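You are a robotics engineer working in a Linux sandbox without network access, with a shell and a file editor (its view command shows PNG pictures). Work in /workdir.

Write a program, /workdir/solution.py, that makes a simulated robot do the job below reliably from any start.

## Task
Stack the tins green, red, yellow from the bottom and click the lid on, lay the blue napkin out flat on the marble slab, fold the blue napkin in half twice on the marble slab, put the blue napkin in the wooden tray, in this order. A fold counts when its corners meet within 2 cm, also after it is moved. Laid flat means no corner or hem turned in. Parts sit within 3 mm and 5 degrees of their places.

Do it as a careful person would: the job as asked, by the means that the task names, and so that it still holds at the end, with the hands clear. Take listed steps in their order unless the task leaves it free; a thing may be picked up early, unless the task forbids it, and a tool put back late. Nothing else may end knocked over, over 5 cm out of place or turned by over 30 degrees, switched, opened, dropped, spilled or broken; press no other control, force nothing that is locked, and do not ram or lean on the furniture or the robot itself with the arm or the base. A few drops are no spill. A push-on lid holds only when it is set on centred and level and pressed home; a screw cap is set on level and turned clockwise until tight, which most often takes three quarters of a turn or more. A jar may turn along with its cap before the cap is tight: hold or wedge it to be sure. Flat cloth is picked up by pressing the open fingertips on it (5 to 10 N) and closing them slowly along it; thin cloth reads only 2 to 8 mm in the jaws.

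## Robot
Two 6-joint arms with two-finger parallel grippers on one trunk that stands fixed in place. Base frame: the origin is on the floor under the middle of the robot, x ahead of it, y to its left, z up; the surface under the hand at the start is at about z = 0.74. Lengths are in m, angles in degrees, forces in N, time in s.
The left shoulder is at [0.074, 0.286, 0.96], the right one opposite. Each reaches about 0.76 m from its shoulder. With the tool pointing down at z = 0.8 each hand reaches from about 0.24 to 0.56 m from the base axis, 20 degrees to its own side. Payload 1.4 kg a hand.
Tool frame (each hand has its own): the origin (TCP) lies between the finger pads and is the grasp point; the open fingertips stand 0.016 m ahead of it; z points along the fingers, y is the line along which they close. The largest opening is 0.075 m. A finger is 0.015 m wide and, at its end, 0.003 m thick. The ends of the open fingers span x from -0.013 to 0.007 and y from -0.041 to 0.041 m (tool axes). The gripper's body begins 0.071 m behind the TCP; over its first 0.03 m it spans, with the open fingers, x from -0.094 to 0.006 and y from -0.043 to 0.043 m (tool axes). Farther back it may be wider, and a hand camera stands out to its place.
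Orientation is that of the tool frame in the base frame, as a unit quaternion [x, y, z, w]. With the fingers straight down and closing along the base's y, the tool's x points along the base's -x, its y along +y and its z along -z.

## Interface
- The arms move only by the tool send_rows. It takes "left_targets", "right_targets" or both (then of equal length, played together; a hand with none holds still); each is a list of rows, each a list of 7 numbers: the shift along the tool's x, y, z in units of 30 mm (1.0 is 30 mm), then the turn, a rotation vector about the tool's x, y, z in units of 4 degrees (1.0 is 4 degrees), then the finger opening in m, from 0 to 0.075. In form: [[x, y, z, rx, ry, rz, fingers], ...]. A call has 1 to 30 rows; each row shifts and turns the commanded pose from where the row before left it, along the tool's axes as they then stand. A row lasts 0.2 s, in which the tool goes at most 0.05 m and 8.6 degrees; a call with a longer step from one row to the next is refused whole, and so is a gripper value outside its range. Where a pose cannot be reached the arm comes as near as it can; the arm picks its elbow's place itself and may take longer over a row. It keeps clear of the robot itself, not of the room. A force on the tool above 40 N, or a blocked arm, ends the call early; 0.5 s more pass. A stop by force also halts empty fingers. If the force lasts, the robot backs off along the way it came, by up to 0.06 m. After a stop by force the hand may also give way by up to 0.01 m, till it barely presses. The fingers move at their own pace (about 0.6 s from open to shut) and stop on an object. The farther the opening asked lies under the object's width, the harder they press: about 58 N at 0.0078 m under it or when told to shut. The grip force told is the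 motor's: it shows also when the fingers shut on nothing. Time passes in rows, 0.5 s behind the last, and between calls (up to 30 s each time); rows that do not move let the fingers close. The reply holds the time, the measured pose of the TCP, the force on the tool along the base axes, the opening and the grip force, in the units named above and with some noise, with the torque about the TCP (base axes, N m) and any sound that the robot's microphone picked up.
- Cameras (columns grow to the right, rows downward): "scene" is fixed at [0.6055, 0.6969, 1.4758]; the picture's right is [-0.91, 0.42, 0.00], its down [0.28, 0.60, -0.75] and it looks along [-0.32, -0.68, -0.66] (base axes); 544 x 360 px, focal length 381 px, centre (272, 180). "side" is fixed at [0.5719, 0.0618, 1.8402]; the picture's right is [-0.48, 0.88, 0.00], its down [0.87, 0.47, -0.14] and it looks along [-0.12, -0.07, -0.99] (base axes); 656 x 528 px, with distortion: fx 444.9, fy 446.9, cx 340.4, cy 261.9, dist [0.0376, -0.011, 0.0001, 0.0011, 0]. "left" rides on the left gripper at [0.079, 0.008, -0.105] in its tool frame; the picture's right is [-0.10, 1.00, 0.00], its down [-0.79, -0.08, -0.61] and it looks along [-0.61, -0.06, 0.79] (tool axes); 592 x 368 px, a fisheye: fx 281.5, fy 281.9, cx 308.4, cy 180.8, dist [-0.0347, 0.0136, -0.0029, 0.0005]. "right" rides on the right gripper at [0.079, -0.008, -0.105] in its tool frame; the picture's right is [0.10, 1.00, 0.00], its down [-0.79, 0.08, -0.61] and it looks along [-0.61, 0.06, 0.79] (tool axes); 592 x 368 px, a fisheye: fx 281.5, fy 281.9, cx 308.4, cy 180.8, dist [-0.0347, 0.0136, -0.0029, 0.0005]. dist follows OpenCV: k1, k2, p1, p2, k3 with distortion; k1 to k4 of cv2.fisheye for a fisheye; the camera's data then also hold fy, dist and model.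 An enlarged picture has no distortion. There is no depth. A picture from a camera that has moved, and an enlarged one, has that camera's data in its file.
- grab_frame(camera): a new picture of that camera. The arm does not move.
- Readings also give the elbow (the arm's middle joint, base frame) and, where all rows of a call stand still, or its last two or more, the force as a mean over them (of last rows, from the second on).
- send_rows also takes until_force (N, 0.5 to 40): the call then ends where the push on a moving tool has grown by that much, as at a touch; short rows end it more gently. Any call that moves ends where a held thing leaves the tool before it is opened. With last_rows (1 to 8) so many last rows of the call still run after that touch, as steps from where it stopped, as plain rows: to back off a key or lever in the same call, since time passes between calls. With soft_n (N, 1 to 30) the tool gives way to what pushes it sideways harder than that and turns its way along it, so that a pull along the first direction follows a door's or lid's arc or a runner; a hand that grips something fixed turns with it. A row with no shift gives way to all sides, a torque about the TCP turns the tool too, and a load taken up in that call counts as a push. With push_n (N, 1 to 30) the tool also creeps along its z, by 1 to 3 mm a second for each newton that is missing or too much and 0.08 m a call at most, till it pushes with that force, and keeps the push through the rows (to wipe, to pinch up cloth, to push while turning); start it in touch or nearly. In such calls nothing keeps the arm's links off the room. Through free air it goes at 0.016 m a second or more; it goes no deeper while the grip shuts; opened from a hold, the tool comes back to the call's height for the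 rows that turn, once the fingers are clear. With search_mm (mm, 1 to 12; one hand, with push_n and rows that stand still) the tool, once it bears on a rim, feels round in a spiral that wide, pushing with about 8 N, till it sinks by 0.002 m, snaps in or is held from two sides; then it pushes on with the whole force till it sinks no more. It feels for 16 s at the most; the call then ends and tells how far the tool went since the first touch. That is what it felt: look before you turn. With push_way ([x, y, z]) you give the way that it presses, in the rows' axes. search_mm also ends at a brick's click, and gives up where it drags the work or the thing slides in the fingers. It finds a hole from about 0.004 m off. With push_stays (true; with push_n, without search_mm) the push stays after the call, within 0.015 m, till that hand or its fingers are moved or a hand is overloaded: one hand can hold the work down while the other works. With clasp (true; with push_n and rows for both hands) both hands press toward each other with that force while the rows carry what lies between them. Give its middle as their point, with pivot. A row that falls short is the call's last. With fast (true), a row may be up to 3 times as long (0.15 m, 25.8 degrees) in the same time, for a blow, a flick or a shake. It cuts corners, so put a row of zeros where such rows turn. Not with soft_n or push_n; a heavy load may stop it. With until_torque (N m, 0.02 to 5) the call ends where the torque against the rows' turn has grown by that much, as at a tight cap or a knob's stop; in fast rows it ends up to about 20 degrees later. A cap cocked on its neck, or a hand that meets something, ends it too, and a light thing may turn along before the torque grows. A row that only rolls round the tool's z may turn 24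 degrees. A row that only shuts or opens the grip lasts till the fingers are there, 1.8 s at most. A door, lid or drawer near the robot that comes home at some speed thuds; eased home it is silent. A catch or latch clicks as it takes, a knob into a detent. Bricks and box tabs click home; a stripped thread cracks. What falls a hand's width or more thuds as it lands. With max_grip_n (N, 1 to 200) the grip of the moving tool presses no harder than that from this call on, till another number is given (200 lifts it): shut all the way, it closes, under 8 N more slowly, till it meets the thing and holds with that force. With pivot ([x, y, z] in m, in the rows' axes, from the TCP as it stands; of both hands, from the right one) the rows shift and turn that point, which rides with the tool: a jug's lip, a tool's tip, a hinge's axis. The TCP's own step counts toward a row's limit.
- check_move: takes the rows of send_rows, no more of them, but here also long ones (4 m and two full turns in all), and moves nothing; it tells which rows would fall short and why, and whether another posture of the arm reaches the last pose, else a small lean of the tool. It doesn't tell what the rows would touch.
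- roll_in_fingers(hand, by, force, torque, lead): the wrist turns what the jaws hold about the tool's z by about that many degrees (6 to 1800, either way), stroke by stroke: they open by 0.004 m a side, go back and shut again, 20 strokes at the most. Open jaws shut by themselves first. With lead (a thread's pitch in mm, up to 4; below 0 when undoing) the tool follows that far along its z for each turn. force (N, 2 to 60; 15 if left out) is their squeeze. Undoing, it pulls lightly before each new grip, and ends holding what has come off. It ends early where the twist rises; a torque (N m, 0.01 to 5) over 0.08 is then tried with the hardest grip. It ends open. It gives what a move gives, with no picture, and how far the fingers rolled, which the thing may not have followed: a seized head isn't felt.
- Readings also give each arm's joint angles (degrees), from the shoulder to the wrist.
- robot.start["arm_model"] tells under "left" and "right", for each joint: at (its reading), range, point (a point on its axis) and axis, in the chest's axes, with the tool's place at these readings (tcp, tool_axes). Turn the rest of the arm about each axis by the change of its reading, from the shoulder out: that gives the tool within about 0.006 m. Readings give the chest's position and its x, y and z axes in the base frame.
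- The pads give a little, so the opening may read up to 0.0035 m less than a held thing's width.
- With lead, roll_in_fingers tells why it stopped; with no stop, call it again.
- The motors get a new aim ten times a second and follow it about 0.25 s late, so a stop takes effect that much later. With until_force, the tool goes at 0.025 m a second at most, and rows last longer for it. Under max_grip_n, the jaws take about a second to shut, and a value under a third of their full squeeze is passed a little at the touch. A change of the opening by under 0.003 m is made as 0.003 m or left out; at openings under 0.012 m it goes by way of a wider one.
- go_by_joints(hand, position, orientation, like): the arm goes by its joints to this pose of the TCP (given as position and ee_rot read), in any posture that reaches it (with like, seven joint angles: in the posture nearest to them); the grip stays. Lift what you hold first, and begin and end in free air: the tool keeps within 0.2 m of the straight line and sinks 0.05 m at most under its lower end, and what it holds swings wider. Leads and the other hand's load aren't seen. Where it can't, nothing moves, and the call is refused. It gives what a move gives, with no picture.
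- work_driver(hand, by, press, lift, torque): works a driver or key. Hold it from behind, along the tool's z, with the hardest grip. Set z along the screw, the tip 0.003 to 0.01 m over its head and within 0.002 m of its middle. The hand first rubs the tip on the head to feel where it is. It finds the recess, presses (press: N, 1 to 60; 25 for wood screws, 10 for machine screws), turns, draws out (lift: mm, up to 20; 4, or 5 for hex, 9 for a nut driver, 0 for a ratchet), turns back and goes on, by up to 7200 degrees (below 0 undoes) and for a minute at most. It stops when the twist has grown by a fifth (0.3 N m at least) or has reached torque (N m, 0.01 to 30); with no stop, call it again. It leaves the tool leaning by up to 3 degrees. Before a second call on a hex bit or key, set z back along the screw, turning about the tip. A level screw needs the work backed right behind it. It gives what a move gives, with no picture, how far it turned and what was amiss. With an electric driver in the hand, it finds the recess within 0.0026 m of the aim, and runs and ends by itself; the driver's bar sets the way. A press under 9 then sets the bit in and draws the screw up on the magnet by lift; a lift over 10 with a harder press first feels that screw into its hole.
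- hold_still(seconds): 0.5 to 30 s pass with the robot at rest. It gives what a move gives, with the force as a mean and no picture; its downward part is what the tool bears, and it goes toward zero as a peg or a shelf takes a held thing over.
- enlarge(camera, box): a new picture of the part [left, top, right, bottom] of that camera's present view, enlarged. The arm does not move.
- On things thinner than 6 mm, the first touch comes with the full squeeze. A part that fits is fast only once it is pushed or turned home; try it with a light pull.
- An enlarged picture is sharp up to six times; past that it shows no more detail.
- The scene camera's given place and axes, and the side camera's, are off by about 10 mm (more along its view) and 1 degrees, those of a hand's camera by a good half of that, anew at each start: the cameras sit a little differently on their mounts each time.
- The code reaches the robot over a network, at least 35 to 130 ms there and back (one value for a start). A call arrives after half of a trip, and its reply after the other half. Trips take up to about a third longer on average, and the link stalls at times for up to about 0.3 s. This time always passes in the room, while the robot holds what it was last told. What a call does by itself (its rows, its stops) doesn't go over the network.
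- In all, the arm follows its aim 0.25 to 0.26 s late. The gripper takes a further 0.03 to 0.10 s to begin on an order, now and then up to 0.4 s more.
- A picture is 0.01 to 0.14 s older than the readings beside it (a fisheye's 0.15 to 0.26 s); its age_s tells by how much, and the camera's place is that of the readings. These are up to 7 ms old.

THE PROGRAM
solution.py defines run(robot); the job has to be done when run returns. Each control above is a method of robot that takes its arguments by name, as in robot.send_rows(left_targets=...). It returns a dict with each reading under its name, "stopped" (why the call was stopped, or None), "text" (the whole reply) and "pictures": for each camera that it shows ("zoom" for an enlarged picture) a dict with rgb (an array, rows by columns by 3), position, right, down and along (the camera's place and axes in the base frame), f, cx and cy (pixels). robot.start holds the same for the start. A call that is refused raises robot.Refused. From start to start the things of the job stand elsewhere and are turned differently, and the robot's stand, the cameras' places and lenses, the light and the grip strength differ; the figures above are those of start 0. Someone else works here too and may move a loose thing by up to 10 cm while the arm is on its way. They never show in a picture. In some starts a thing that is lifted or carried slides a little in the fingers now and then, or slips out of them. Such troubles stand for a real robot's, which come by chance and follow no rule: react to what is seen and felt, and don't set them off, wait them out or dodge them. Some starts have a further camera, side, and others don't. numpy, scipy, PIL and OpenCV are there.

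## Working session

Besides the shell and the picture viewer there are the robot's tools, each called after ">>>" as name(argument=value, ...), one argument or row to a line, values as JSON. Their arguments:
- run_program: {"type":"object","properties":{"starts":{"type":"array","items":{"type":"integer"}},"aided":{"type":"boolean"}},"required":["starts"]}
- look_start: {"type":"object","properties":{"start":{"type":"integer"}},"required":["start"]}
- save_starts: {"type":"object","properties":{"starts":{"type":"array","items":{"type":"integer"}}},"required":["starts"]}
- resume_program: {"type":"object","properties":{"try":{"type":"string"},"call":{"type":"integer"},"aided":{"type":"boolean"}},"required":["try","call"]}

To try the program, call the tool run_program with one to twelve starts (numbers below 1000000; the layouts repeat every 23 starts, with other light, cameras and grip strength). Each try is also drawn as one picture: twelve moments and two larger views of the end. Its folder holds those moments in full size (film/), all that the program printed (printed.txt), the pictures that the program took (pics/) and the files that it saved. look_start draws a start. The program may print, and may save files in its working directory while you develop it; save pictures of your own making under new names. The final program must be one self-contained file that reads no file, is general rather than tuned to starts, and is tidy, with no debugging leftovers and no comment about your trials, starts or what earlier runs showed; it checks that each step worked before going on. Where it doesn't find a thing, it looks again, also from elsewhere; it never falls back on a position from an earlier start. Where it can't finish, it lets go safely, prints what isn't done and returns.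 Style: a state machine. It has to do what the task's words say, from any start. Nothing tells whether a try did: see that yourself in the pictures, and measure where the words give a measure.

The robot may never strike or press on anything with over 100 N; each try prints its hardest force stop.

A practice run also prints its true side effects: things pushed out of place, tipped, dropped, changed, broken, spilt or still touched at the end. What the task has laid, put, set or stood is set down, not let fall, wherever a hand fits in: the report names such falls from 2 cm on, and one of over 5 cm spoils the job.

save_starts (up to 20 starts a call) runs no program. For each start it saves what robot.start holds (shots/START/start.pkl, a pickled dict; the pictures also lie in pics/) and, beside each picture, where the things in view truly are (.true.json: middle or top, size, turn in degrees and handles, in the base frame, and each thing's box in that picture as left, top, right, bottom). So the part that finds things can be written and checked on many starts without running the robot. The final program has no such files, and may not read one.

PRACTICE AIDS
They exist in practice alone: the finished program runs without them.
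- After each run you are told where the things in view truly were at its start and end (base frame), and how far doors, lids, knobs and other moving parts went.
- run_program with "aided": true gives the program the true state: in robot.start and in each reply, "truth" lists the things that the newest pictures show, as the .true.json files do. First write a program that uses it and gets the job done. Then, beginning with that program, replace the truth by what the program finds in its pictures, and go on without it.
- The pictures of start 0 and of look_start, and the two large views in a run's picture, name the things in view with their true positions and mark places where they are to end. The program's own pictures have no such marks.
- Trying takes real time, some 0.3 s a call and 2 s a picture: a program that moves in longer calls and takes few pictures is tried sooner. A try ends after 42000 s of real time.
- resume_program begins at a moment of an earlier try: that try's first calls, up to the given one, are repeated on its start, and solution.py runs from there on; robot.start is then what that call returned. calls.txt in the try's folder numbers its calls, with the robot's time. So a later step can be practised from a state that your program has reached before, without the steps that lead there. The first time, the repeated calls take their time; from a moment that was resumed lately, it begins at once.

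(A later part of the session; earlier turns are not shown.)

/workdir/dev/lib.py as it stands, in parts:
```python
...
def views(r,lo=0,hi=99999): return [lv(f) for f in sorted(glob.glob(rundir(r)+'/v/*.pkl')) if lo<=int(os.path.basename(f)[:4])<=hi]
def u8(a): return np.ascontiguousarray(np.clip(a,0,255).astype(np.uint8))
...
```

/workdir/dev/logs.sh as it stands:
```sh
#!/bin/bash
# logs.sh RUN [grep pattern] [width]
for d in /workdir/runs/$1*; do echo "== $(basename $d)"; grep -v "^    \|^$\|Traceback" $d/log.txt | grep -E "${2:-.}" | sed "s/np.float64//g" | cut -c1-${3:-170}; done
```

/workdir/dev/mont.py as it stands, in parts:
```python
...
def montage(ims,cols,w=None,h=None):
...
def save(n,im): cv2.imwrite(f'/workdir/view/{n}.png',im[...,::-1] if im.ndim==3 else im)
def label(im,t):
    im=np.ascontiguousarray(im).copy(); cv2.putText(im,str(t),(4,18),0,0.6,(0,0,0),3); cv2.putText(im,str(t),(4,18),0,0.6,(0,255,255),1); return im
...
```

>>> run_program(
  starts=[9,14,15,19,16,7],
  aided=true,
)

```text
start 9: the program ran to its end; ended at 921 s after 628 calls; force stops 0; side effects: none; picture: runs/054_start9/film.png
truly, at the start (base frame, m): green tiffin tin middle [0.247, 0.169, 0.763], turned -90.0 degrees; red tiffin tin middle [0.252, -0.31, 0.763], turned -76.0 degrees; yellow tiffin tin middle [0.269, 0.29, 0.763], turned 128.0 degrees; tiffin lid middle [0.21, -0.449, 0.754], turned -61.0 degrees; blue napkin middle [0.487, -0.407, 0.765], its own corners [[0.482, -0.379, 0.741], [0.581, -0.429, 0.741], [0.509, -0.363, 0.752], [0.408, -0.371, 0.741]], 16% lying open; marble slab top [0.36, -0.06, 0.75], turned -90.0 degrees; lunch tray top [0.497, 0.27, 0.745], turned -90.0 degrees; wooden tray middle [0.497, 0.27, 0.751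], turned -90.0 degrees
truly, at the end (base frame, m): green tiffin tin middle [0.246, 0.169, 0.763], turned -91.0 degrees; red tiffin tin middle [0.246, 0.17, 0.803], turned -1.0 degrees; yellow tiffin tin middle [0.245, 0.17, 0.843], turned 139.0 degrees; tiffin lid middle [0.245, 0.17, 0.874], turned 11.0 degrees; blue napkin middle [0.379, 0.001, 0.753], its own corners [[0.379, -0.165, 0.757], [0.377, -0.166, 0.756], [0.259, 0.121, 0.76], [0.277, 0.097, 0.764]], 47% lying open; marble slab top [0.36, -0.06, 0.75], turned -90.0 degrees; lunch tray top [0.497, 0.27, 0.745], turned -90.0 degrees; wooden tray middle [0.497, 0.27, 0.751], turned -90.0 degrees

start 14: the program ran to its end; ended at 828 s after 552 calls; force stops 0; side effects: none; picture: runs/054_start14/film.png
truly, at the start (base frame, m): green tiffin tin middle [0.334, 0.195, 0.763], turned -95.0 degrees; red tiffin tin middle [0.347, -0.297, 0.763], turned -3.0 degrees; yellow tiffin tin middle [0.298, 0.321, 0.763], turned -137.0 degrees; tiffin lid middle [0.38, -0.432, 0.754], turned -9.0 degrees; blue napkin middle [0.575, -0.381, 0.762], its own corners [[0.572, -0.357, 0.741], [0.667, -0.417, 0.741], [0.626, -0.327, 0.741], [0.459, -0.315, 0.743]], 19% lying open; marble slab top [0.46, -0.06, 0.75], turned -90.0 degrees; lunch tray top [0.625, 0.254, 0.745], turned -88.0 degrees
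truly, at the end (base frame, m): green tiffin tin middle [0.334, 0.195, 0.763], turned -95.0 degrees; red tiffin tin middle [0.334, 0.195, 0.803], turned 40.0 degrees; yellow tiffin tin middle [0.334, 0.195, 0.843], turned -134.0 degrees; tiffin lid middle [0.334, 0.195, 0.874], turned 63.0 degrees; blue napkin middle [0.625, 0.253, 0.753], its own corners [[0.564, 0.178, 0.746], [0.584, 0.189, 0.746], [0.588, 0.159, 0.746], [0.569, 0.175, 0.75]], 23% lying open; marble slab top [0.46, -0.06, 0.75], turned -90.0 degrees; lunch tray top [0.625, 0.254, 0.745], turned -88.0 degrees; wooden tray middle [0.625, 0.254, 0.751], turned -88.0 degrees

start 15: the program ran to its end; ended at 574 s after 403 calls; force stops 0; side effects: none; picture: runs/054_start15/film.png
truly, at the start (base frame, m): green tiffin tin middle [0.295, 0.54, 0.763], turned -90.0 degrees; red tiffin tin middle [0.307, 0.056, 0.763], turned -113.0 degrees; yellow tiffin tin middle [0.277, 0.66, 0.763], turned 119.0 degrees; tiffin lid middle [0.272, -0.083, 0.754], turned 131.0 degrees; blue napkin middle [0.556, 0.024, 0.76], its own corners [[0.559, 0.053, 0.741], [0.631, -0.002, 0.742], [0.59, 0.061, 0.778], [0.464, 0.024, 0.741]], 21% lying open; marble slab top [0.41, 0.29, 0.75], turned -90.0 degrees; lunch tray top [0.468, 0.6, 0.745], turned -89.0 degrees; wooden tray middle [0.468, 0.6, 0.751], turned -89.0 degrees
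truly, at the end (base frame, m): green tiffin tin middle [0.295, 0.54, 0.763], turned -90.0 degrees; red tiffin tin middle [0.295, 0.541, 0.803], turned -43.0 degrees; yellow tiffin tin middle [0.295, 0.542, 0.843], turned 121.0 degrees; tiffin lid middle [0.295, 0.542, 0.874], turned -148.0 degrees; blue napkin middle [0.465, 0.602, 0.749], its own corners [[0.398, 0.526, 0.749], [0.383, 0.541, 0.746], [0.367, 0.543, 0.748], [0.389, 0.536, 0.746]], 27% lying open; marble slab top [0.41, 0.29, 0.75], turned -90.0 degrees; lunch tray top [0.468, 0.6, 0.745], turned -89.0 degrees; wooden tray middle [0.468, 0.6, 0.751], turned -89.0 degrees

start 19: the program ran to its end; ended at 544 s after 378 calls; force stops 0; side effects: lunch napkin is still touched; picture: runs/054_start19/film.png
truly, at the start (base frame, m): green tiffin tin middle [0.305, 0.286, 0.763], turned -65.0 degrees; red tiffin tin middle [0.314, -0.191, 0.763], turned -94.0 degrees; yellow tiffin tin middle [0.301, 0.412, 0.763], turned -100.0 degrees; tiffin lid middle [0.418, -0.315, 0.754], turned 118.0 degrees; blue napkin middle [0.578, -0.245, 0.765], its own corners [[0.585, -0.218, 0.741], [0.664, -0.288, 0.742], [0.629, -0.214, 0.753], [0.497, -0.205, 0.742]], 16% lying open; marble slab top [0.46, 0.04, 0.75], turned -90.0 degrees; lunch tray top [0.495, 0.361, 0.745], turned -93.0 degrees; wooden tray middle [0.495, 0.361, 0.751], turned -93.0 degrees
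truly, at the end (base frame, m): green tiffin tin middle [0.307, 0.286, 0.763], turned -65.0 degrees; red tiffin tin middle [0.306, 0.287, 0.803], turned -82.0 degrees; yellow tiffin tin middle [0.306, 0.287, 0.843], turned -97.0 degrees; tiffin lid middle [0.306, 0.287, 0.874], turned -102.0 degrees; blue napkin middle [0.424, -0.232, 0.751], its own corners [[0.376, -0.142, 0.766], [0.53, -0.093, 0.751], [0.374, -0.2, 0.741], [0.409, -0.382, 0.783]], 40% lying open; marble slab top [0.46, 0.04, 0.75], turned -90.0 degrees; lunch tray top [0.495, 0.361, 0.745], turned -93.0 degrees

start 16: the program ran to its end; ended at 782 s after 536 calls; force stops 0; side effects: none; picture: runs/054_start16/film.png
truly, at the start (base frame, m): green tiffin tin middle [0.371, 0.25, 0.763], turned -7.0 degrees; red tiffin tin middle [0.416, -0.266, 0.763], turned -91.0 degrees; yellow tiffin tin middle [0.41, 0.374, 0.763], turned -74.0 degrees; tiffin lid middle [0.402, -0.387, 0.754], turned -3.0 degrees; blue napkin middle [0.613, -0.363, 0.764], its own corners [[0.617, -0.33, 0.741], [0.698, -0.381, 0.742], [0.666, -0.309, 0.741], [0.546, -0.318, 0.741]], 14% lying open; marble slab top [0.51, -0.01, 0.75], turned -90.0 degrees; lunch tray top [0.589, 0.312, 0.745], turned -90.0 degrees
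truly, at the end (base frame, m): green tiffin tin middle [0.37, 0.25, 0.763], turned -6.0 degrees; red tiffin tin middle [0.371, 0.25, 0.803], turned 47.0 degrees; yellow tiffin tin middle [0.37, 0.249, 0.843], turned -76.0 degrees; tiffin lid middle [0.37, 0.249, 0.874], turned 72.0 degrees; blue napkin middle [0.582, 0.33, 0.75], its own corners [[0.503, 0.254, 0.746], [0.496, 0.257, 0.746], [0.524, 0.252, 0.748], [0.526, 0.258, 0.746]], 24% lying open; marble slab top [0.51, -0.01, 0.75], turned -90.0 degrees; lunch tray top [0.589, 0.312, 0.745], turned -90.0 degrees; wooden tray middle [0.589, 0.312, 0.751], turned -90.0 degrees

start 7: the program ran to its end; ended at 677 s after 443 calls; force stops 0; side effects: none; picture: runs/054_start7/film.png
truly, at the start (base frame, m): green tiffin tin middle [0.336, 0.523, 0.763], turned 39.0 degrees; red tiffin tin middle [0.386, 0.044, 0.763], turned -122.0 degrees; yellow tiffin tin middle [0.346, 0.654, 0.763], turned -77.0 degrees; tiffin lid middle [0.442, -0.085, 0.754], turned 172.0 degrees; blue napkin middle [0.638, 0.003, 0.763], its own corners [[0.634, 0.024, 0.741], [0.712, -0.054, 0.741], [0.673, 0.046, 0.741], [0.528, 0.056, 0.742]], 17% lying open; marble slab top [0.46, 0.29, 0.75], turned -90.0 degrees; lunch tray top [0.53, 0.602, 0.745], turned -90.0 degrees; wooden tray middle [0.53, 0.602, 0.751], turned -90.0 degrees
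truly, at the end (base frame, m): green tiffin tin middle [0.336, 0.523, 0.763], turned 40.0 degrees; red tiffin tin middle [0.336, 0.524, 0.803], turned -47.0 degrees; yellow tiffin tin middle [0.336, 0.524, 0.843], turned -79.0 degrees; tiffin lid middle [0.336, 0.524, 0.874], turned -117.0 degrees; blue napkin middle [0.449, 0.269, 0.752], its own corners [[0.294, 0.426, 0.758], [0.293, 0.121, 0.756], [0.602, 0.11, 0.751], [0.546, 0.41, 0.752]], 92% lying open; marble slab top [0.46, 0.29, 0.75], turned -90.0 degrees; lunch tray top [0.53, 0.602, 0.745], turned -90.0 degrees
```

```bash
cd /workdir; dev/logs.sh 054 "SETBACK|Error|END|SHAPE" 190; cd dev; R=0.19 python3 n.py 054 6 280 fold,put_away,turn
```

```text
== 054_start14
[292 320s 375r]   SHAPE find_napkin -> draw_out sides [201, 114, 245, 93] cg [41, 7, 16, 18] eg 34 true [112, 99, 167, 121] [62, 232] 0.19
[339 421s 796r]   SHAPE stretch -> draw_out sides [186, 370, 178, 391] cg [145, 2, 34, 77] eg 128 true [283, 226, 277, 244] [66, 371] 0.46
[382 520s 1129r]   SHAPE stretch -> lay_flat sides [312, 296, 277, 329] cg [2, 39, 108, 8] eg 90 true [198, 275, 313, 194] [154, 355] 0.68
[410 582s 1285r]   SHAPE lay_flat -> smooth sides [312, 309, 313, 315] cg [3, 4, 4, 9] eg 5 true [311, 305, 305, 309] [434, 436] 0.96
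[443 644s 1438r]   SHAPE fold_once -> turn_strip sides [154, 322, 159, 320] cg [3, 11, 4, 1] eg 5 true [313, 16, 308, 12] [319, 302] 0.5
[460 671s 1491r]   SHAPE turn_strip -> turn_strip sides [157, 321, 151, 316] cg [2, 10, 7, 3] eg 5 true [311, 16, 308, 12] [319, 300] 0.5
[478 702s 1543r]   SHAPE turn_strip -> fold_twice sides [322, 157, 319, 152] cg [11, 7, 2, 2] eg 5 true [311, 16, 307, 11] [318, 300] 0.5
[508 756s 1725r]   SHAPE fold_twice -> put_away sides [168, 165, 156, 163] cg [3, 12, 9, 9] eg 5 true [31, 36, 24, 9] [22, 23] 0.26
[551 828s 1899r]   SHAPE put_away -> done sides [152, 156, 131, 170] cg [20, 3, 3, 8] eg 7 true [23, 30, 25, 7] [31, 21] 0.23
[552 828s 1899r] END
== 054_start15
[225 256s 306r]   SHAPE find_napkin -> draw_out sides [218, 142, 139, 165] cg [27, 54, 8, 15] eg 43 true [91, 83, 136, 99] [49, 169] 0.21
[263 343s 661r]   SHAPE stretch -> scrape sides [291, 294, 335, 311] cg [60, 2, 68, 9] eg 49 true [269, 205, 249, 226] [432, 200] 0.85
[286 381s 751r]   SHAPE scrape -> smooth sides [312, 303, 317, 317] cg [8, 1, 4, 8] eg 4 true [313, 300, 307, 314] [437, 435] 0.96
[321 445s 914r]   SHAPE fold_once -> turn_strip sides [155, 314, 163, 317] cg [9, 3, 4, 4] eg 5 true [20, 312, 15, 312] [319, 306] 0.51
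[334 464s 981r]   SHAPE turn_strip -> fold_twice sides [312, 160, 317, 165] cg [4, 6, 3, 3] eg 7 true [19, 312, 15, 312] [319, 306] 0.5
[363 517s 1168r]   SHAPE fold_twice -> put_away sides [153, 165, 165, 165] cg [3, 0, 4, 3] eg 8 true [21, 16, 26, 10] [35, 12] 0.27
[402 574s 1362r]   SHAPE put_away -> done sides [176, 162, 160, 164] cg [4, 7, 1, 5] eg 6 true [21, 16, 23, 14] [35, 8] 0.27
[403 574s 1363r] END
== 054_start16
[338 392s 454r]   SHAPE find_napkin -> draw_out sides [116, 112, 172, 86] cg [2, 19, 11, 18] eg 12 true [96, 79, 120, 72] [53, 165] 0.14
[378 482s 825r]   SHAPE stretch -> lay_flat sides [220, 269, 222, 317] cg [11, 2, 109, 12] eg 98 true [312, 171, 203, 161] [141, 342] 0.49
[412 554s 1033r]   SHAPE lay_flat -> smooth sides [300, 310, 297, 313] cg [1, 6, 1, 4] eg 8 true [301, 312, 311, 307] [430, 441] 0.94
[445 618s 1203r]   SHAPE fold_once -> turn_strip sides [157, 312, 160, 319] cg [7, 4, 5, 10] eg 5 true [308, 34, 312, 18] [314, 308] 0.49
[459 644s 1257r]   SHAPE turn_strip -> fold_twice sides [309, 171, 316, 158] cg [1, 8, 17, 8] eg 6 true [304, 33, 308, 19] [310, 304] 0.5
[489 705s 1443r]   SHAPE fold_twice -> put_away sides [151, 175, 167, 168] cg [10, 8, 18, 3] eg 5 true [8, 34, 13, 22] [26, 29] 0.26
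[535 782s 1690r]   SHAPE put_away -> put_away sides [178, 163, 132, 153] cg [10, 11, 3, 6] eg 5 true [8, 29, 7, 23] [21, 30] 0.24
[536 782s 1691r] END
== 054_start19
[253 272s 321r]   SHAPE find_napkin -> draw_out sides [155, 117, 158, 111] cg [24, 6, 29, 15] eg 21 true [106, 83, 133, 89] [46, 186] 0.16
[289 354s 800r]   SHAPE stretch -> draw_out sides [137, 288, 159, 277] cg [2, 28, 5, 112] eg 98 true [291, 254, 151, 59] [107, 275] 0.28
[325 436s 1118r]   SHAPE stretch -> draw_out sides [140, 276, 98, 307] cg [8, 5, 32, 15] eg 32 true [268, 229, 66, 10] [61, 270] 0.27
[361 511s 1407r]   SHAPE stretch -> draw_out sides [249, 241, 264, 198] cg [13, 2, 8, 7] eg 15 true [187, 136, 193, 211] [170, 315] 0.57
TimeoutError: dev limit
[378 544s 1505r] END
== 054_start7
[268 299s 367r]   SHAPE find_napkin -> draw_out sides [209, 111, 193, 86] cg [40, 5, 2, 15] eg 33 true [110, 107, 145, 111] [45, 214] 0.17
[305 384s 766r]   SHAPE stretch -> lay_flat sides [231, 330, 159, 312] cg [3, 23, 1, 11] eg 19 true [108, 309, 122, 233] [203, 338] 0.57
[337 459s 1005r]   SHAPE lay_flat -> scrape sides [247, 308, 297, 320] cg [4, 3, 4, 1] eg 5 true [300, 303, 215, 307] [360, 430] 0.84
[361 496s 1075r]   SHAPE scrape -> scrape sides [253, 307, 312, 321] cg [2, 2, 3, 5] eg 7 true [302, 306, 219, 309] [361, 436] 0.87
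[385 534s 1146r]   SHAPE scrape -> draw_out sides [307, 311, 314, 311] cg [26, 2, 3, 4] eg 23 true [305, 304, 252, 311] [388, 439] 0.94
[420 615s 1399r]   SHAPE stretch -> lay_flat sides [299, 331, 337, 306] cg [5, 7, 151, 2] eg 129 true [305, 289, 240, 185] [425, 202] 0.77
[443 677s 1552r]   SHAPE lay_flat -> scrape sides [318, 317, 282, 315] cg [1, 18, 2, 7] eg 10 true [305, 309, 305, 253] [441, 384] 0.92
TimeoutError: dev limit
[443 677s 1552r] END
== 054_start9
[417 482s 578r]   SHAPE find_napkin -> draw_out sides [189, 85, 197, 120] cg [20, 31, 1, 21] eg 23 true [111, 98, 102, 74] [33, 182] 0.16
[459 581s 959r]   SHAPE stretch -> draw_out sides [168, 381, 169, 364] cg [94, 2, 35, 63] eg 88 true [251, 215, 253, 161] [96, 361] 0.47
[494 675s 1284r]   SHAPE stretch -> lay_flat sides [281, 298, 183, 311] cg [2, 10, 46, 33] eg 39 true [156, 287, 266, 224] [148, 345] 0.59
[517 732s 1415r]   SHAPE lay_flat -> scrape sides [300, 312, 296, 300] cg [1, 12, 7, 25] eg 11 true [280, 239, 293, 287] [424, 348] 0.88
[538 764s 1481r]   SHAPE scrape -> scrape sides [309, 297, 309, 309] cg [4, 14, 6, 29] eg 12 true [285, 250, 293, 273] [427, 347] 0.91
[561 800s 1548r]   SHAPE scrape -> smooth sides [311, 301, 317, 313] cg [3, 10, 7, 3] eg 10 true [312, 310, 295, 282] [433, 414] 0.95
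[593 866s 1715r]   SHAPE fold_once -> turn_strip sides [156, 323, 160, 326] cg [8, 3, 6, 9] eg 4 true [10, 314, 31, 289] [319, 285] 0.5
[606 887s 1758r]   SHAPE turn_strip -> turn_strip sides [152, 316, 160, 321] cg [5, 2, 4, 2] eg 3 true [9, 309, 31, 283] [313, 279] 0.49
[628 920s 1833r]   SHAPE turn_strip -> lay_flat sides [161, 276, 153, 330] cg [11, 2, 8, 25] eg 24 true [2, 310, 30, 281] [310, 281] 0.47
TimeoutError: dev limit
[628 920s 1833r] END
19
```

View /workdir/view/v.png

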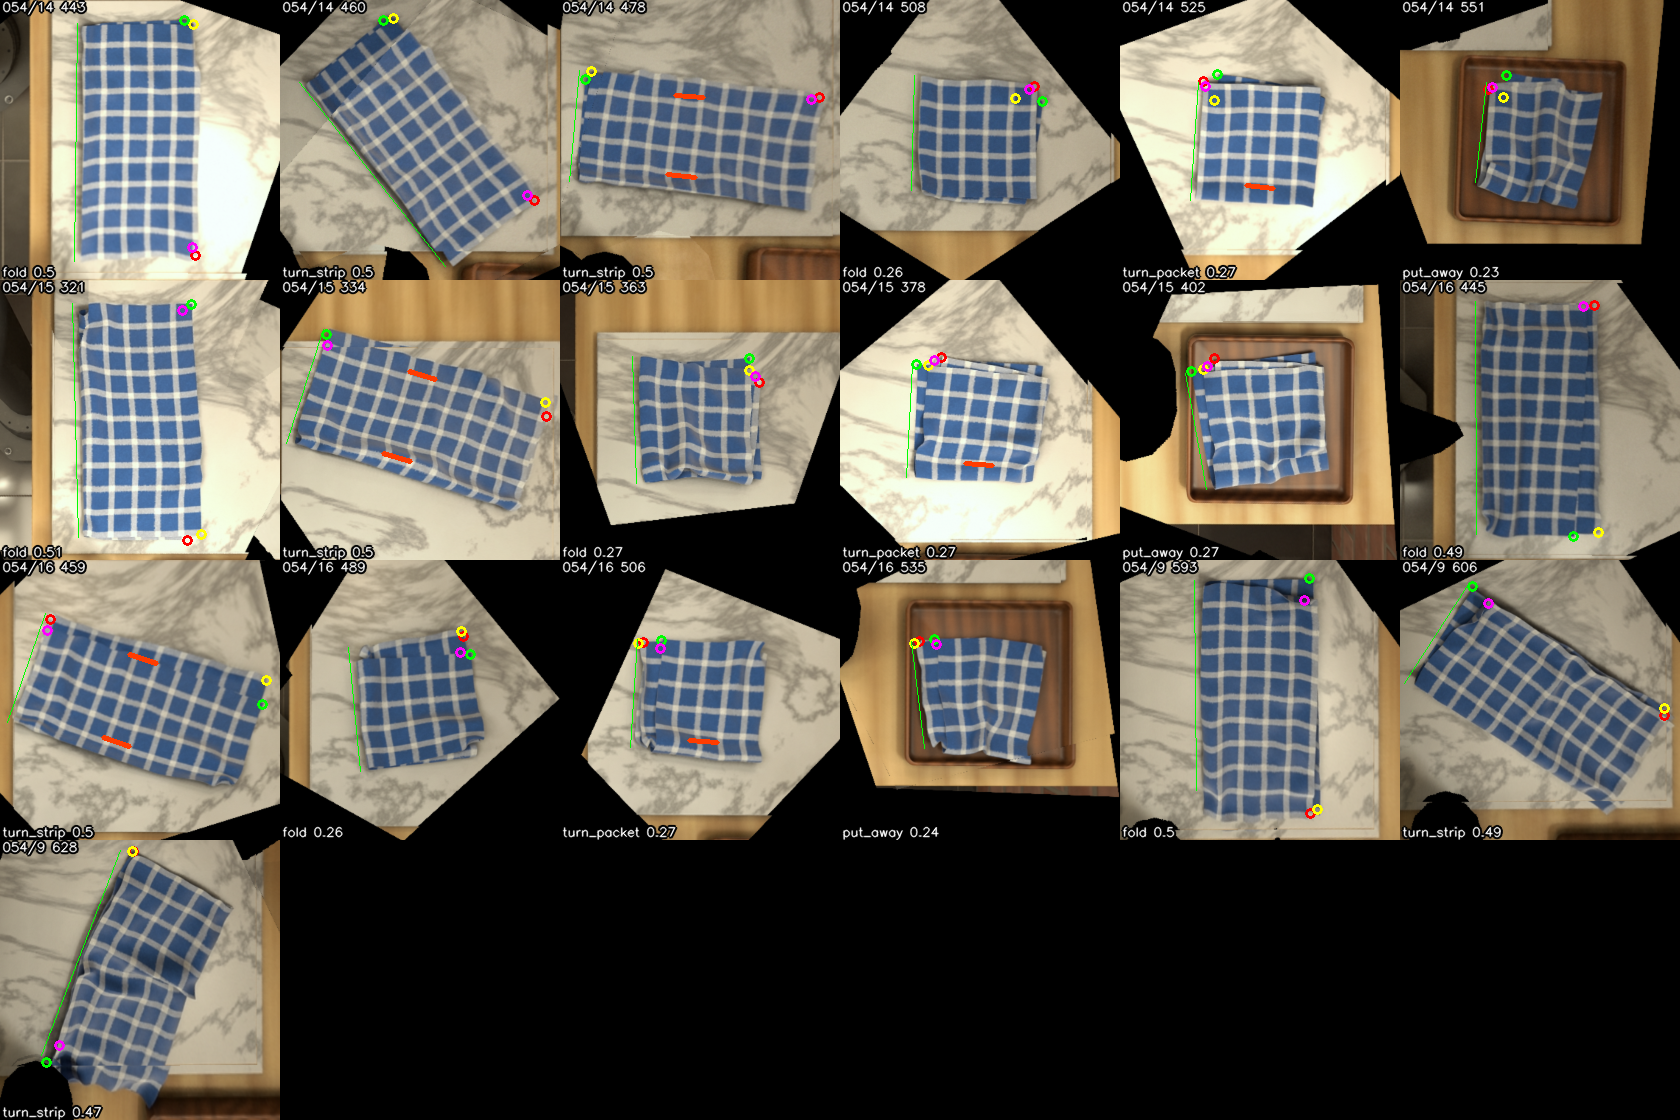

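```bash
cd /workdir; for s in 14 15 16; do echo == $s; grep -E "PEEK|drawn" runs/054_start$s/log.txt | awk '/PEEK before/{k++} k>0&&k<3' | grep -v "way8\|landed" | sed 's/ len \[[^]]*\]//; s/PEEK //; s/^\[[0-9]* [0-9]*s [0-9]*r\]//; s/\[.yaw.*//' | cut -c1-170; done
```

```text
== 14
 before mid [468, -68, 750] rel [[158, 150, 1], [149, -161, 1], [-156, -148, 1], [-151, 157, 1]]
   drawn [0.046 0.   ] 9 [('left', 0.0024, [-3.0, 0.0, 2.0]), ('right', 0.0019, [-2.0, -1.0, 5.0])]
 pinched mid [465, -63, 754] rel [[145, 145, 1], [130, -169, 1], [-127, -166, 1], [-137, 143, 1]] jaw [2.4, 1.9] 
 way0 mid [467, -67, 908] rel [[2, 151, 17], [-1, -159, 22], [14, -168, 32], [2, 138, 18]] jaw [2.2, 1.9] 
 way4 mid [557, -46, 915] rel [[8, 154, 30], [-1, -156, 27], [13, -167, 35], [9, 141, 28]] jaw [2.2, 1.9] 
 way0 mid [454, -45, 863] rel [[66, 151, 1], [54, -157, 1], [41, -170, 6], [61, 137, 4]] jaw [2.2, 1.9] 
 way4 mid [345, -45, 795] rel [[127, 148, 6], [124, -164, 1], [112, -169, 10], [124, 137, 9]] jaw [2.2, 1.9] 
 released mid [310, -52, 838] rel [[159, 156, 5], [156, -157, 1], [144, -163, 10], [155, 145, 8]] jaw [25.2, 24.7] 
 before mid [461, -6, 750] rel [[164, -54, 1], [-144, -89, 1], [-152, -78, 10], [153, -52, 3]]
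   drawn [0.072 0.   ] 9 [('left', 0.0026, [-1.0, -0.0, 1.0]), ('right', 0.0029, [3.0, -0.0, 6.0])]
 pinched mid [462, -6, 758] rel [[139, -55, 1], [-122, -69, 1], [-133, -56, 13], [129, -52, 3]] jaw [2.6, 2.9] 
 way0 mid [504, -2, 902] rel [[2, -63, 16], [-4, -51, 21], [-22, -38, 7], [7, -57, 21]] jaw [2.6, 2.9] 
 way4 mid [635, 1, 905] rel [[13, -63, 21], [5, -52, 25], [-11, -37, 9], [17, -57, 26]] jaw [2.6, 2.9] 
 way0 mid [532, 0, 858] rel [[71, -67, 4], [47, -51, 11], [75, -44, 1], [65, -60, 8]] jaw [2.6, 2.9] 
 way4 mid [412, 3, 774] rel [[129, -70, 3], [102, -55, 2], [138, -50, 1], [121, -66, 6]] jaw [2.6, 2.9] 
 released mid [401, 3, 835] rel [[139, -71, 3], [113, -55, 2], [149, -51, 1], [132, -67, 6]] jaw [24.7, 25.0] 
== 15
 before mid [406, 291, 750] rel [[-165, 150, 1], [148, 160, 1], [162, -140, 1], [-144, -163, 1]]
   drawn [0.046 0.   ] 9 [('left', 0.0021, [-2.0, -0.0, 4.0]), ('right', 0.0018, [0.0, 1.0, 6.0])]
 pinched mid [405, 298, 758] rel [[-136, 153, 1], [133, 159, 1], [148, -151, 1], [-122, -162, 1]] jaw [2.1, 1.8] 
 way0 mid [406, 290, 909] rel [[-9, 163, 28], [-7, 143, 25], [23, -158, 21], [16, -147, 28]] jaw [2.1, 1.8] 
 way4 mid [507, 304, 917] rel [[-6, 158, 30], [-9, 143, 26], [9, -160, 29], [4, -148, 37]] jaw [2.1, 1.8] 
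 way0 mid [406, 304, 864] rel [[46, 158, 1], [51, 143, 1], [58, -159, 1], [42, -155, 2]] jaw [2.1, 1.8] 
 way4 mid [299, 303, 796] rel [[110, 155, 1], [130, 147, 1], [119, -162, 1], [104, -156, 1]] jaw [2.1, 1.8] 
 released mid [271, 283, 834] rel [[136, 177, 1], [155, 170, 1], [142, -142, 1], [129, -135, 1]] jaw [24.8, 24.8] 
 before mid [416, 205, 750] rel [[169, -5, 1], [169, -24, 1], [-129, -116, -2], [-127, -101, 1]]
   drawn [0.072 0.   ] 9 [('left', 0.0024, [-3.0, -0.0, 3.0]), ('right', 0.0028, [-0.0, 0.0, 5.0])]
 pinched mid [415, 205, 758] rel [[139, -12, 1], [122, -37, 1], [-104, -106, -1], [-103, -91, 1]] jaw [2.4, 2.8] 
 way0 mid [449, 207, 899] rel [[17, -35, 10], [11, -49, 23], [-9, -71, 11], [-9, -48, 13]] jaw [2.4, 2.8] 
 way4 mid [546, 217, 906] rel [[-2, -40, 18], [-5, -54, 40], [-21, -72, 20], [-14, -53, 22]] jaw [2.4, 2.8] 
 way0 mid [444, 216, 857] rel [[63, -40, 3], [49, -59, 2], [51, -75, 1], [59, -50, 1]] jaw [2.4, 2.8] 
 way4 mid [322, 218, 772] rel [[125, -51, 5], [110, -67, 2], [111, -84, 1], [119, -60, 2]] jaw [2.4, 2.8] 
 released mid [307, 216, 834] rel [[139, -50, 5], [125, -66, 2], [125, -82, 1], [134, -58, 2]] jaw [24.5, 24.8] 
== 16
 before mid [520, -9, 750] rel [[-159, -155, 1], [-171, 146, 3], [141, 153, 1], [148, -158, 1]]
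   drawn [0.046 0.   ] 9 [('left', 0.0076, [0.0, 1.0, 4.0]), ('right', 0.0019, [1.0, 0.0, 6.0])]
 pinched mid [520, -1, 756] rel [[-136, -169, 1], [-149, 144, 5], [117, 153, 1], [130, -162, 1]] jaw [7.6, 1.9] 
 way0 mid [518, -11, 907] rel [[25, -158, 21], [-25, 141, 9], [-4, 149, 43], [22, -136, 37]] jaw [1.9, 1.9] 
 way4 mid [606, -5, 916] rel [[21, -159, 31], [-4, 142, 19], [7, 149, 55], [16, -137, 49]] jaw [1.9, 1.9] 
 way0 mid [502, -4, 863] rel [[70, -160, 8], [61, 147, 1], [29, 152, 5], [50, -149, 4]] jaw [1.9, 1.9] 
 way4 mid [395, -6, 794] rel [[120, -162, 13], [127, 146, 1], [94, 150, 1], [106, -161, 3]] jaw [1.9, 1.9] 
 released mid [357, -15, 837] rel [[156, -154, 12], [161, 154, 1], [127, 159, 1], [141, -153, 2]] jaw [24.9, 25.0] 
 before mid [498, -4, 750] rel [[-124, -116, 12], [169, -33, 1], [164, 0, 1], [-128, -100, 2]]
   drawn [0.072 0.   ] 9 [('left', 0.0029, [-1.0, 2.0, 4.0]), ('right', 0.0032, [-3.0, -0.0, 3.0])]
 pinched mid [497, -3, 757] rel [[-101, -110, 12], [135, -50, 1], [140, -12, 1], [-104, -92, 2]] jaw [2.9, 3.2] 
 way0 mid [532, -1, 895] rel [[5, -83, 22], [11, -91, 30], [34, -47, 15], [4, -53, 18]] jaw [2.9, 3.2] 
 way4 mid [644, 2, 898] rel [[-30, -80, 26], [4, -96, 42], [18, -68, 30], [-13, -58, 19]] jaw [2.9, 3.2] 
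 way0 mid [541, 1, 852] rel [[46, -88, 1], [44, -97, 1], [60, -68, 1], [38, -63, 2]] jaw [2.9, 3.2] 
 way4 mid [420, 3, 771] rel [[109, -91, 1], [107, -98, 1], [119, -67, 3], [106, -69, 1]] jaw [2.9, 3.2] 
 released mid [406, 4, 828] rel [[125, -92, 1], [122, -99, 1], [135, -68, 3], [122, -70, 1]] jaw [24.9, 25.0] 
```

```bash
cd /workdir/dev; cat > /tmp/t.py <<'EOF'
import sys; sys.path.insert(0,'/workdir/dev')
from lib import *
ims=[]
for r,lo,hi in (('054_start14',479,508),('054_start15',335,363),('054_start16',413,445)):
    vs=[d for d in views(r,lo,hi) if 'scene' in d['tag'] and ('way' in d['tag'] or 'pinched' in d['tag'])][:5]
    ims+=[label(u8(d['v'].rgb),f"{r[-2:]} {d['n']} {d['tag']}") for d in vs]
save('v',montage(ims,5,340,270))
EOF
python3 /tmp/t.py
```

```text
(no output)
```

View /workdir/view/v.png

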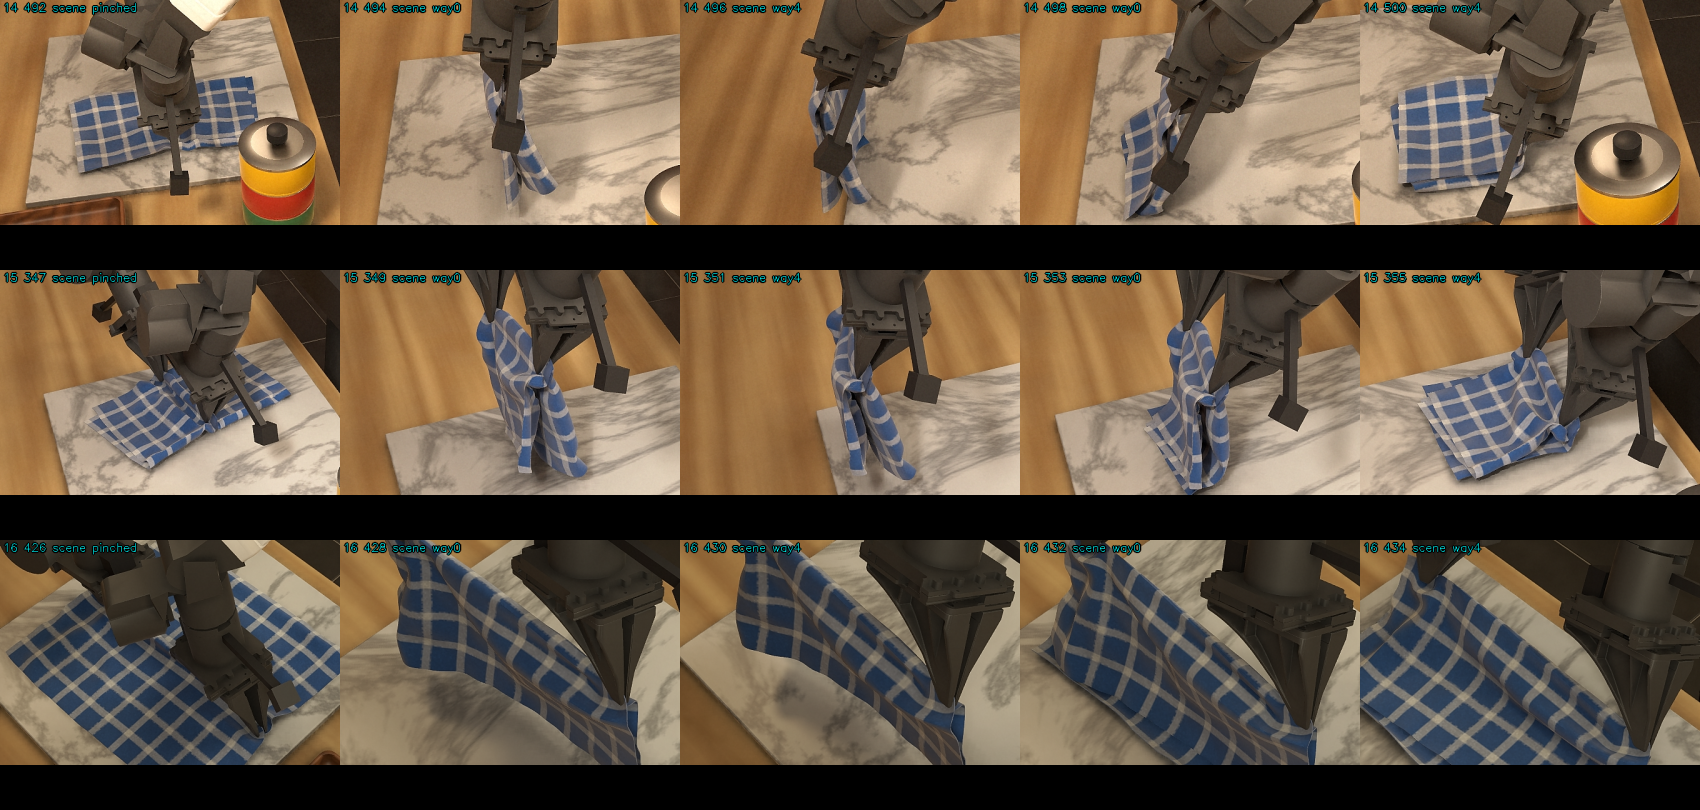

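```bash
cd /workdir; ls /tmp/src_035 /tmp/src_039 2>&1 | head -3; grep -l "def drift" runs/*/solution.py | tr '\n' ' '; f=$(grep -l "def drift" runs/*/solution.py | tail -1); awk '/def drift/,/def put_away/' $f | head -70; for r in $(grep -l "def drift" runs/*/solution.py); do d=$(dirname $r); grep -H "SHAPE fold" $d/log.txt | cut -c6-170; done
```

```text
/tmp/src_035:
a_geometry.py
b1_view.py
runs/035_start1/solution.py runs/035_start11/solution.py runs/035_start17/solution.py runs/035_start20/solution.py runs/035_start4/solution.py runs/035_start7/solution.py runs/036_start7/solution.py runs/037_start7/solution.py runs/038_start7/solution.py runs/039_start7/solution.py runs/040_start7/solution.py runs/041_start7/solution.py runs/042_start7/solution.py runs/043_start7/solution.py runs/044_start7/solution.py runs/045_start7/solution.py runs/046_start7/solution.py     def drift(self, arm, corner, edges):
        """How far a corner, with its edges in these directions, lies from where a holding hand expects it."""
        cloth = Cloth(self.ground(corner, 0.15), [self.rig.look(arm, ring(corner, 0.11))])
        found = cloth.corner_near(corner, edges)
        if found is None:
            raise Setback("a corner of the lower layer is not in its place")
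        return found - corner

    def shows_near_hem(self):
        right, left = self.cloth.near_hem()
        return 0.26 < norm(left - right) < 0.335 and self.cloth.share > 0.45

    def has_shape(self, depth, width, slack):
        """Whether the napkin is a rectangle of these measures, with all of its corners out."""
        corners = self.cloth.corners()
        sides = np.roll(corners, -1, 0) - corners
        border = (corners + np.linspace(0, 1, 12)[:, None, None] * sides).reshape(-1, 3)
        return np.abs(norm(sides) - [depth, width] * 2).max() < slack and self.cloth.gaps(border).max() < slack

    def is_nearly_flat(self):
        return self.cloth.share > 0.85 and self.has_shape(NAPKIN_SIDE, NAPKIN_SIDE, 0.07)

    def is_flat(self):
        return self.has_shape(0.308, 0.308, 0.012)

    def is_on_slab(self):
        return self.rig.slab.beyond(self.cloth.outline).max() < 0.003

    def is_halved(self):
        return self.has_shape(0.152, 0.308, 0.025)

    def is_quartered(self):
        return self.has_shape(0.154, 0.154, 0.025)

    def is_in_tray(self):
        return self.tray is not None and self.tray.beyond(self.cloth.outline).max() < 0

    # ------------------------------------------------------------ spreading

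    def best_bite(self, arm, costs, keenness):
        """The bite at the point of the outline where these costs and those of the pinch are least."""
        cloth = self.cloth
        costs = costs + 30 * np.maximum(arm.distance(cloth.outline) - 0.6, 0)
        options = [(costs[i], Bite(cloth.outline[i], cloth.inward[i], keenness)) for i in np.argsort(costs)[:45:3]]
        return min(options, key=lambda option: option[0] + self.hands.plan_pinches({arm: option[1]})[1])[1]

    def corner_bite(self, arm):
        """A bite on a hem beside what looks most like a free corner."""
        cloth = self.cloth
        merits = 3 * cloth.cornerness + 8 * norm(cloth.outline - cloth.centre)
        tips = merits == ndimage.maximum_filter1d(merits, 21, mode="wrap")
        costs = (50 * np.abs(cdist(cloth.outline, cloth.outline[tips]) - 0.03) - merits[tips]).min(1)
        return self.best_bite(arm, costs - cloth.hemness, 0.7)

    def fetch(self):
        """Brings the napkin into the right arm's reach."""
        arm = self.rig.left
        self.rig.rest(self.rig.right)
        self.hands.pinch({arm: self.corner_bite(arm)})
        self.hands.carry({arm: [arm.tip + 0.15 * UP, self.rig.slab.centre + 0.36 * UP, self.bench + [0.08, 0, 0.04]]})
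        self.hands.release([arm])

    def draw_out(self):
        """Lets the napkin hang from the right hand and drags it out to the right, so that a corner trails."""
        rig, arm, slab = self.rig, self.rig.right, self.rig.slab.centre
        start = np.array([self.bench[0] + 0.08, slab[1] + (0.1 if slab[1] < 0.09 else -0.1), slab[2] + 0.42])
        end = rig.on_surface(start - 0.55 * LEFT) + 0.03 * UP
        rig.rest(rig.left)
        self.hands.pinch({arm: self.corner_bite(arm)})
        self.hands.carry({arm: [arm.tip + 0.15 * UP, at_height((arm.tip + start) / 2, start[2] - 0.01), *drape(start, end)]})
035_start11/log.txt:[620 1174s 2183r]   SHAPE fold_once -> lay_flat sides [172, 325, 163, 292] cg [33, 5, 6, 1] eg 21 true [13, 287, 30, 269] [294, 262] 0.49
035_start17/log.txt:[451 622s 711r]   SHAPE fold_once -> fold_twice sides [162, 320, 160, 307] cg [2, 4, 1, 1] eg 3 true [8, 306, 15, 299] [304, 301] 0.49
035_start17/log.txt:[473 658s 773r]   SHAPE fold_twice -> put_away sides [160, 162, 164, 171] cg [5, 1, 1, 4] eg 2 true [7, 45, 13, 31] [44, 33] 0.27
035_start20/log.txt:[678 1070s 1553r]   SHAPE fold_once -> lay_flat sides [172, 291, 153, 295] cg [16, 1, 2, 25] eg 27 true [297, 22, 273, 90] [287, 277] 0.46
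035_start4/log.txt:[532 934s 1729r]   SHAPE fold_once -> fold_twice sides [160, 291, 137, 320] cg [5, 1, 2, 1] eg 5 true [310, 13, 302, 41] [318, 293] 0.46
035_start4/log.txt:[553 970s 1830r]   SHAPE fold_twice -> draw_out sides [166, 150, 149, 182] cg [6, 0, 1, 2] eg 6 true [36, 18, 52, 12] [41, 45] 0.26
039_start7/log.txt:[385 563s 320r]   SHAPE fold_once -> fold_twice sides [162, 325, 157, 315] cg [6, 3, 1, 2] eg 4 true [10, 303, 11, 311] [305, 309] 0.5
039_start7/log.txt:[410 601s 452r]   SHAPE fold_twice -> put_away sides [156, 152, 162, 156] cg [6, 1, 3, 7] eg 13 true [10, 27, 65, 69] [34, 64] 0.25
040_start7/log.txt:[377 547s 250r]   SHAPE fold_once -> fold_twice sides [155, 317, 154, 318] cg [5, 7, 4, 1] eg 4 true [4, 312, 19, 297] [315, 294] 0.49
040_start7/log.txt:[399 588s 426r]   SHAPE fold_twice -> draw_out sides [152, 252, 186, 234] cg [7, 3, 77, 47] eg 64 true [131, 192, 177, 26] [183, 151] 0.33
042_start7/log.txt:[400 581s 174r]   SHAPE fold_twice -> put_away sides [153, 160, 158, 157] cg [6, 6, 3, 4] eg 3 true [17, 7, 28, 30] [11, 23] 0.26
043_start7/log.txt:[380 552s 166r]   SHAPE fold_once -> fold_twice sides [160, 316, 157, 318] cg [5, 9, 2, 2] eg 4 true [5, 309, 23, 292] [313, 288] 0.5
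044_start7/log.txt:[420 629s 286r]   SHAPE fold_once -> fetch sides [180, 157, 157, 159] cg [26, 7, 2, 3] eg 22 true [7, 33, 20, 39] [38, 37] 0.26
046_start7/log.txt:[423 637s 330r]   SHAPE fold_once -> fold_twice sides [159, 314, 156, 319] cg [6, 8, 4, 2] eg 3 true [16, 298, 5, 310] [314, 294] 0.5
```

```bash
cd /workdir; awk '/def fold_over|def fold\(|def fold_once/{p=1} /def put_away/{p=0} p' /tmp/src_035/e_napkin.py | head -50; cd dev; R=0.19 python3 n.py 035 6 280 fold
```

```text
    def fold_once(self):
        """Lets the napkin hang by its near hem, lays the lower half away from the robot and the upper half back over it."""
        hem = self.rig.slab.centre - 0.12 * AHEAD
        hem[0] = max(hem[0], 0.27)
        sides, twist = self.take_near_hem(hem)
        way = hem + Z_FOLD @ [AHEAD, UP]
        self.hands.carry({arm: [arm.tip + [0.06, 0, 0.14], *way + side] for arm, side in sides.items()}, twist, 0.7, 0.02,
                         lambda arm: self.drift(arm, [(hem + sides[arm], AHEAD)]))
        self.hands.release(sides)
        self.observe(hem + NAPKIN_SIDE / 4 * AHEAD, 0.2)

    def fold_twice(self):
        """Turns the left end of the halved napkin over onto the right one."""
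        rig = self.rig
        near_right, far_right, far_left, near_left = self.cloth.corners()
        start, goal = near_left + 0.06 * unit(far_left - near_left), near_right + 0.06 * unit(far_right - near_right)
        back = unit(start - goal)
        bite = Bite(start, -back, depth=0.032)
        for arm in rig.arms:
            rig.rest(arm)
        arm = min(rig.arms, key=lambda arm: self.hands.plan_pinches({arm: bite})[1] + 5 * arm.distance(goal))
        edges = [(goal, back), (near_right + 0.04 * back, np.cross(back, UP))]
        self.hands.pinch({arm: bite})
        self.hands.carry({arm: goal + FLIP_FOLD @ [back, UP]}, 0.0, 0.7, 0.02, lambda arm: self.drift(arm, edges))
        self.hands.release([arm])
        self.observe((near_right + far_right) / 2 + NAPKIN_SIDE / 4 * back, 0.14)

6
```

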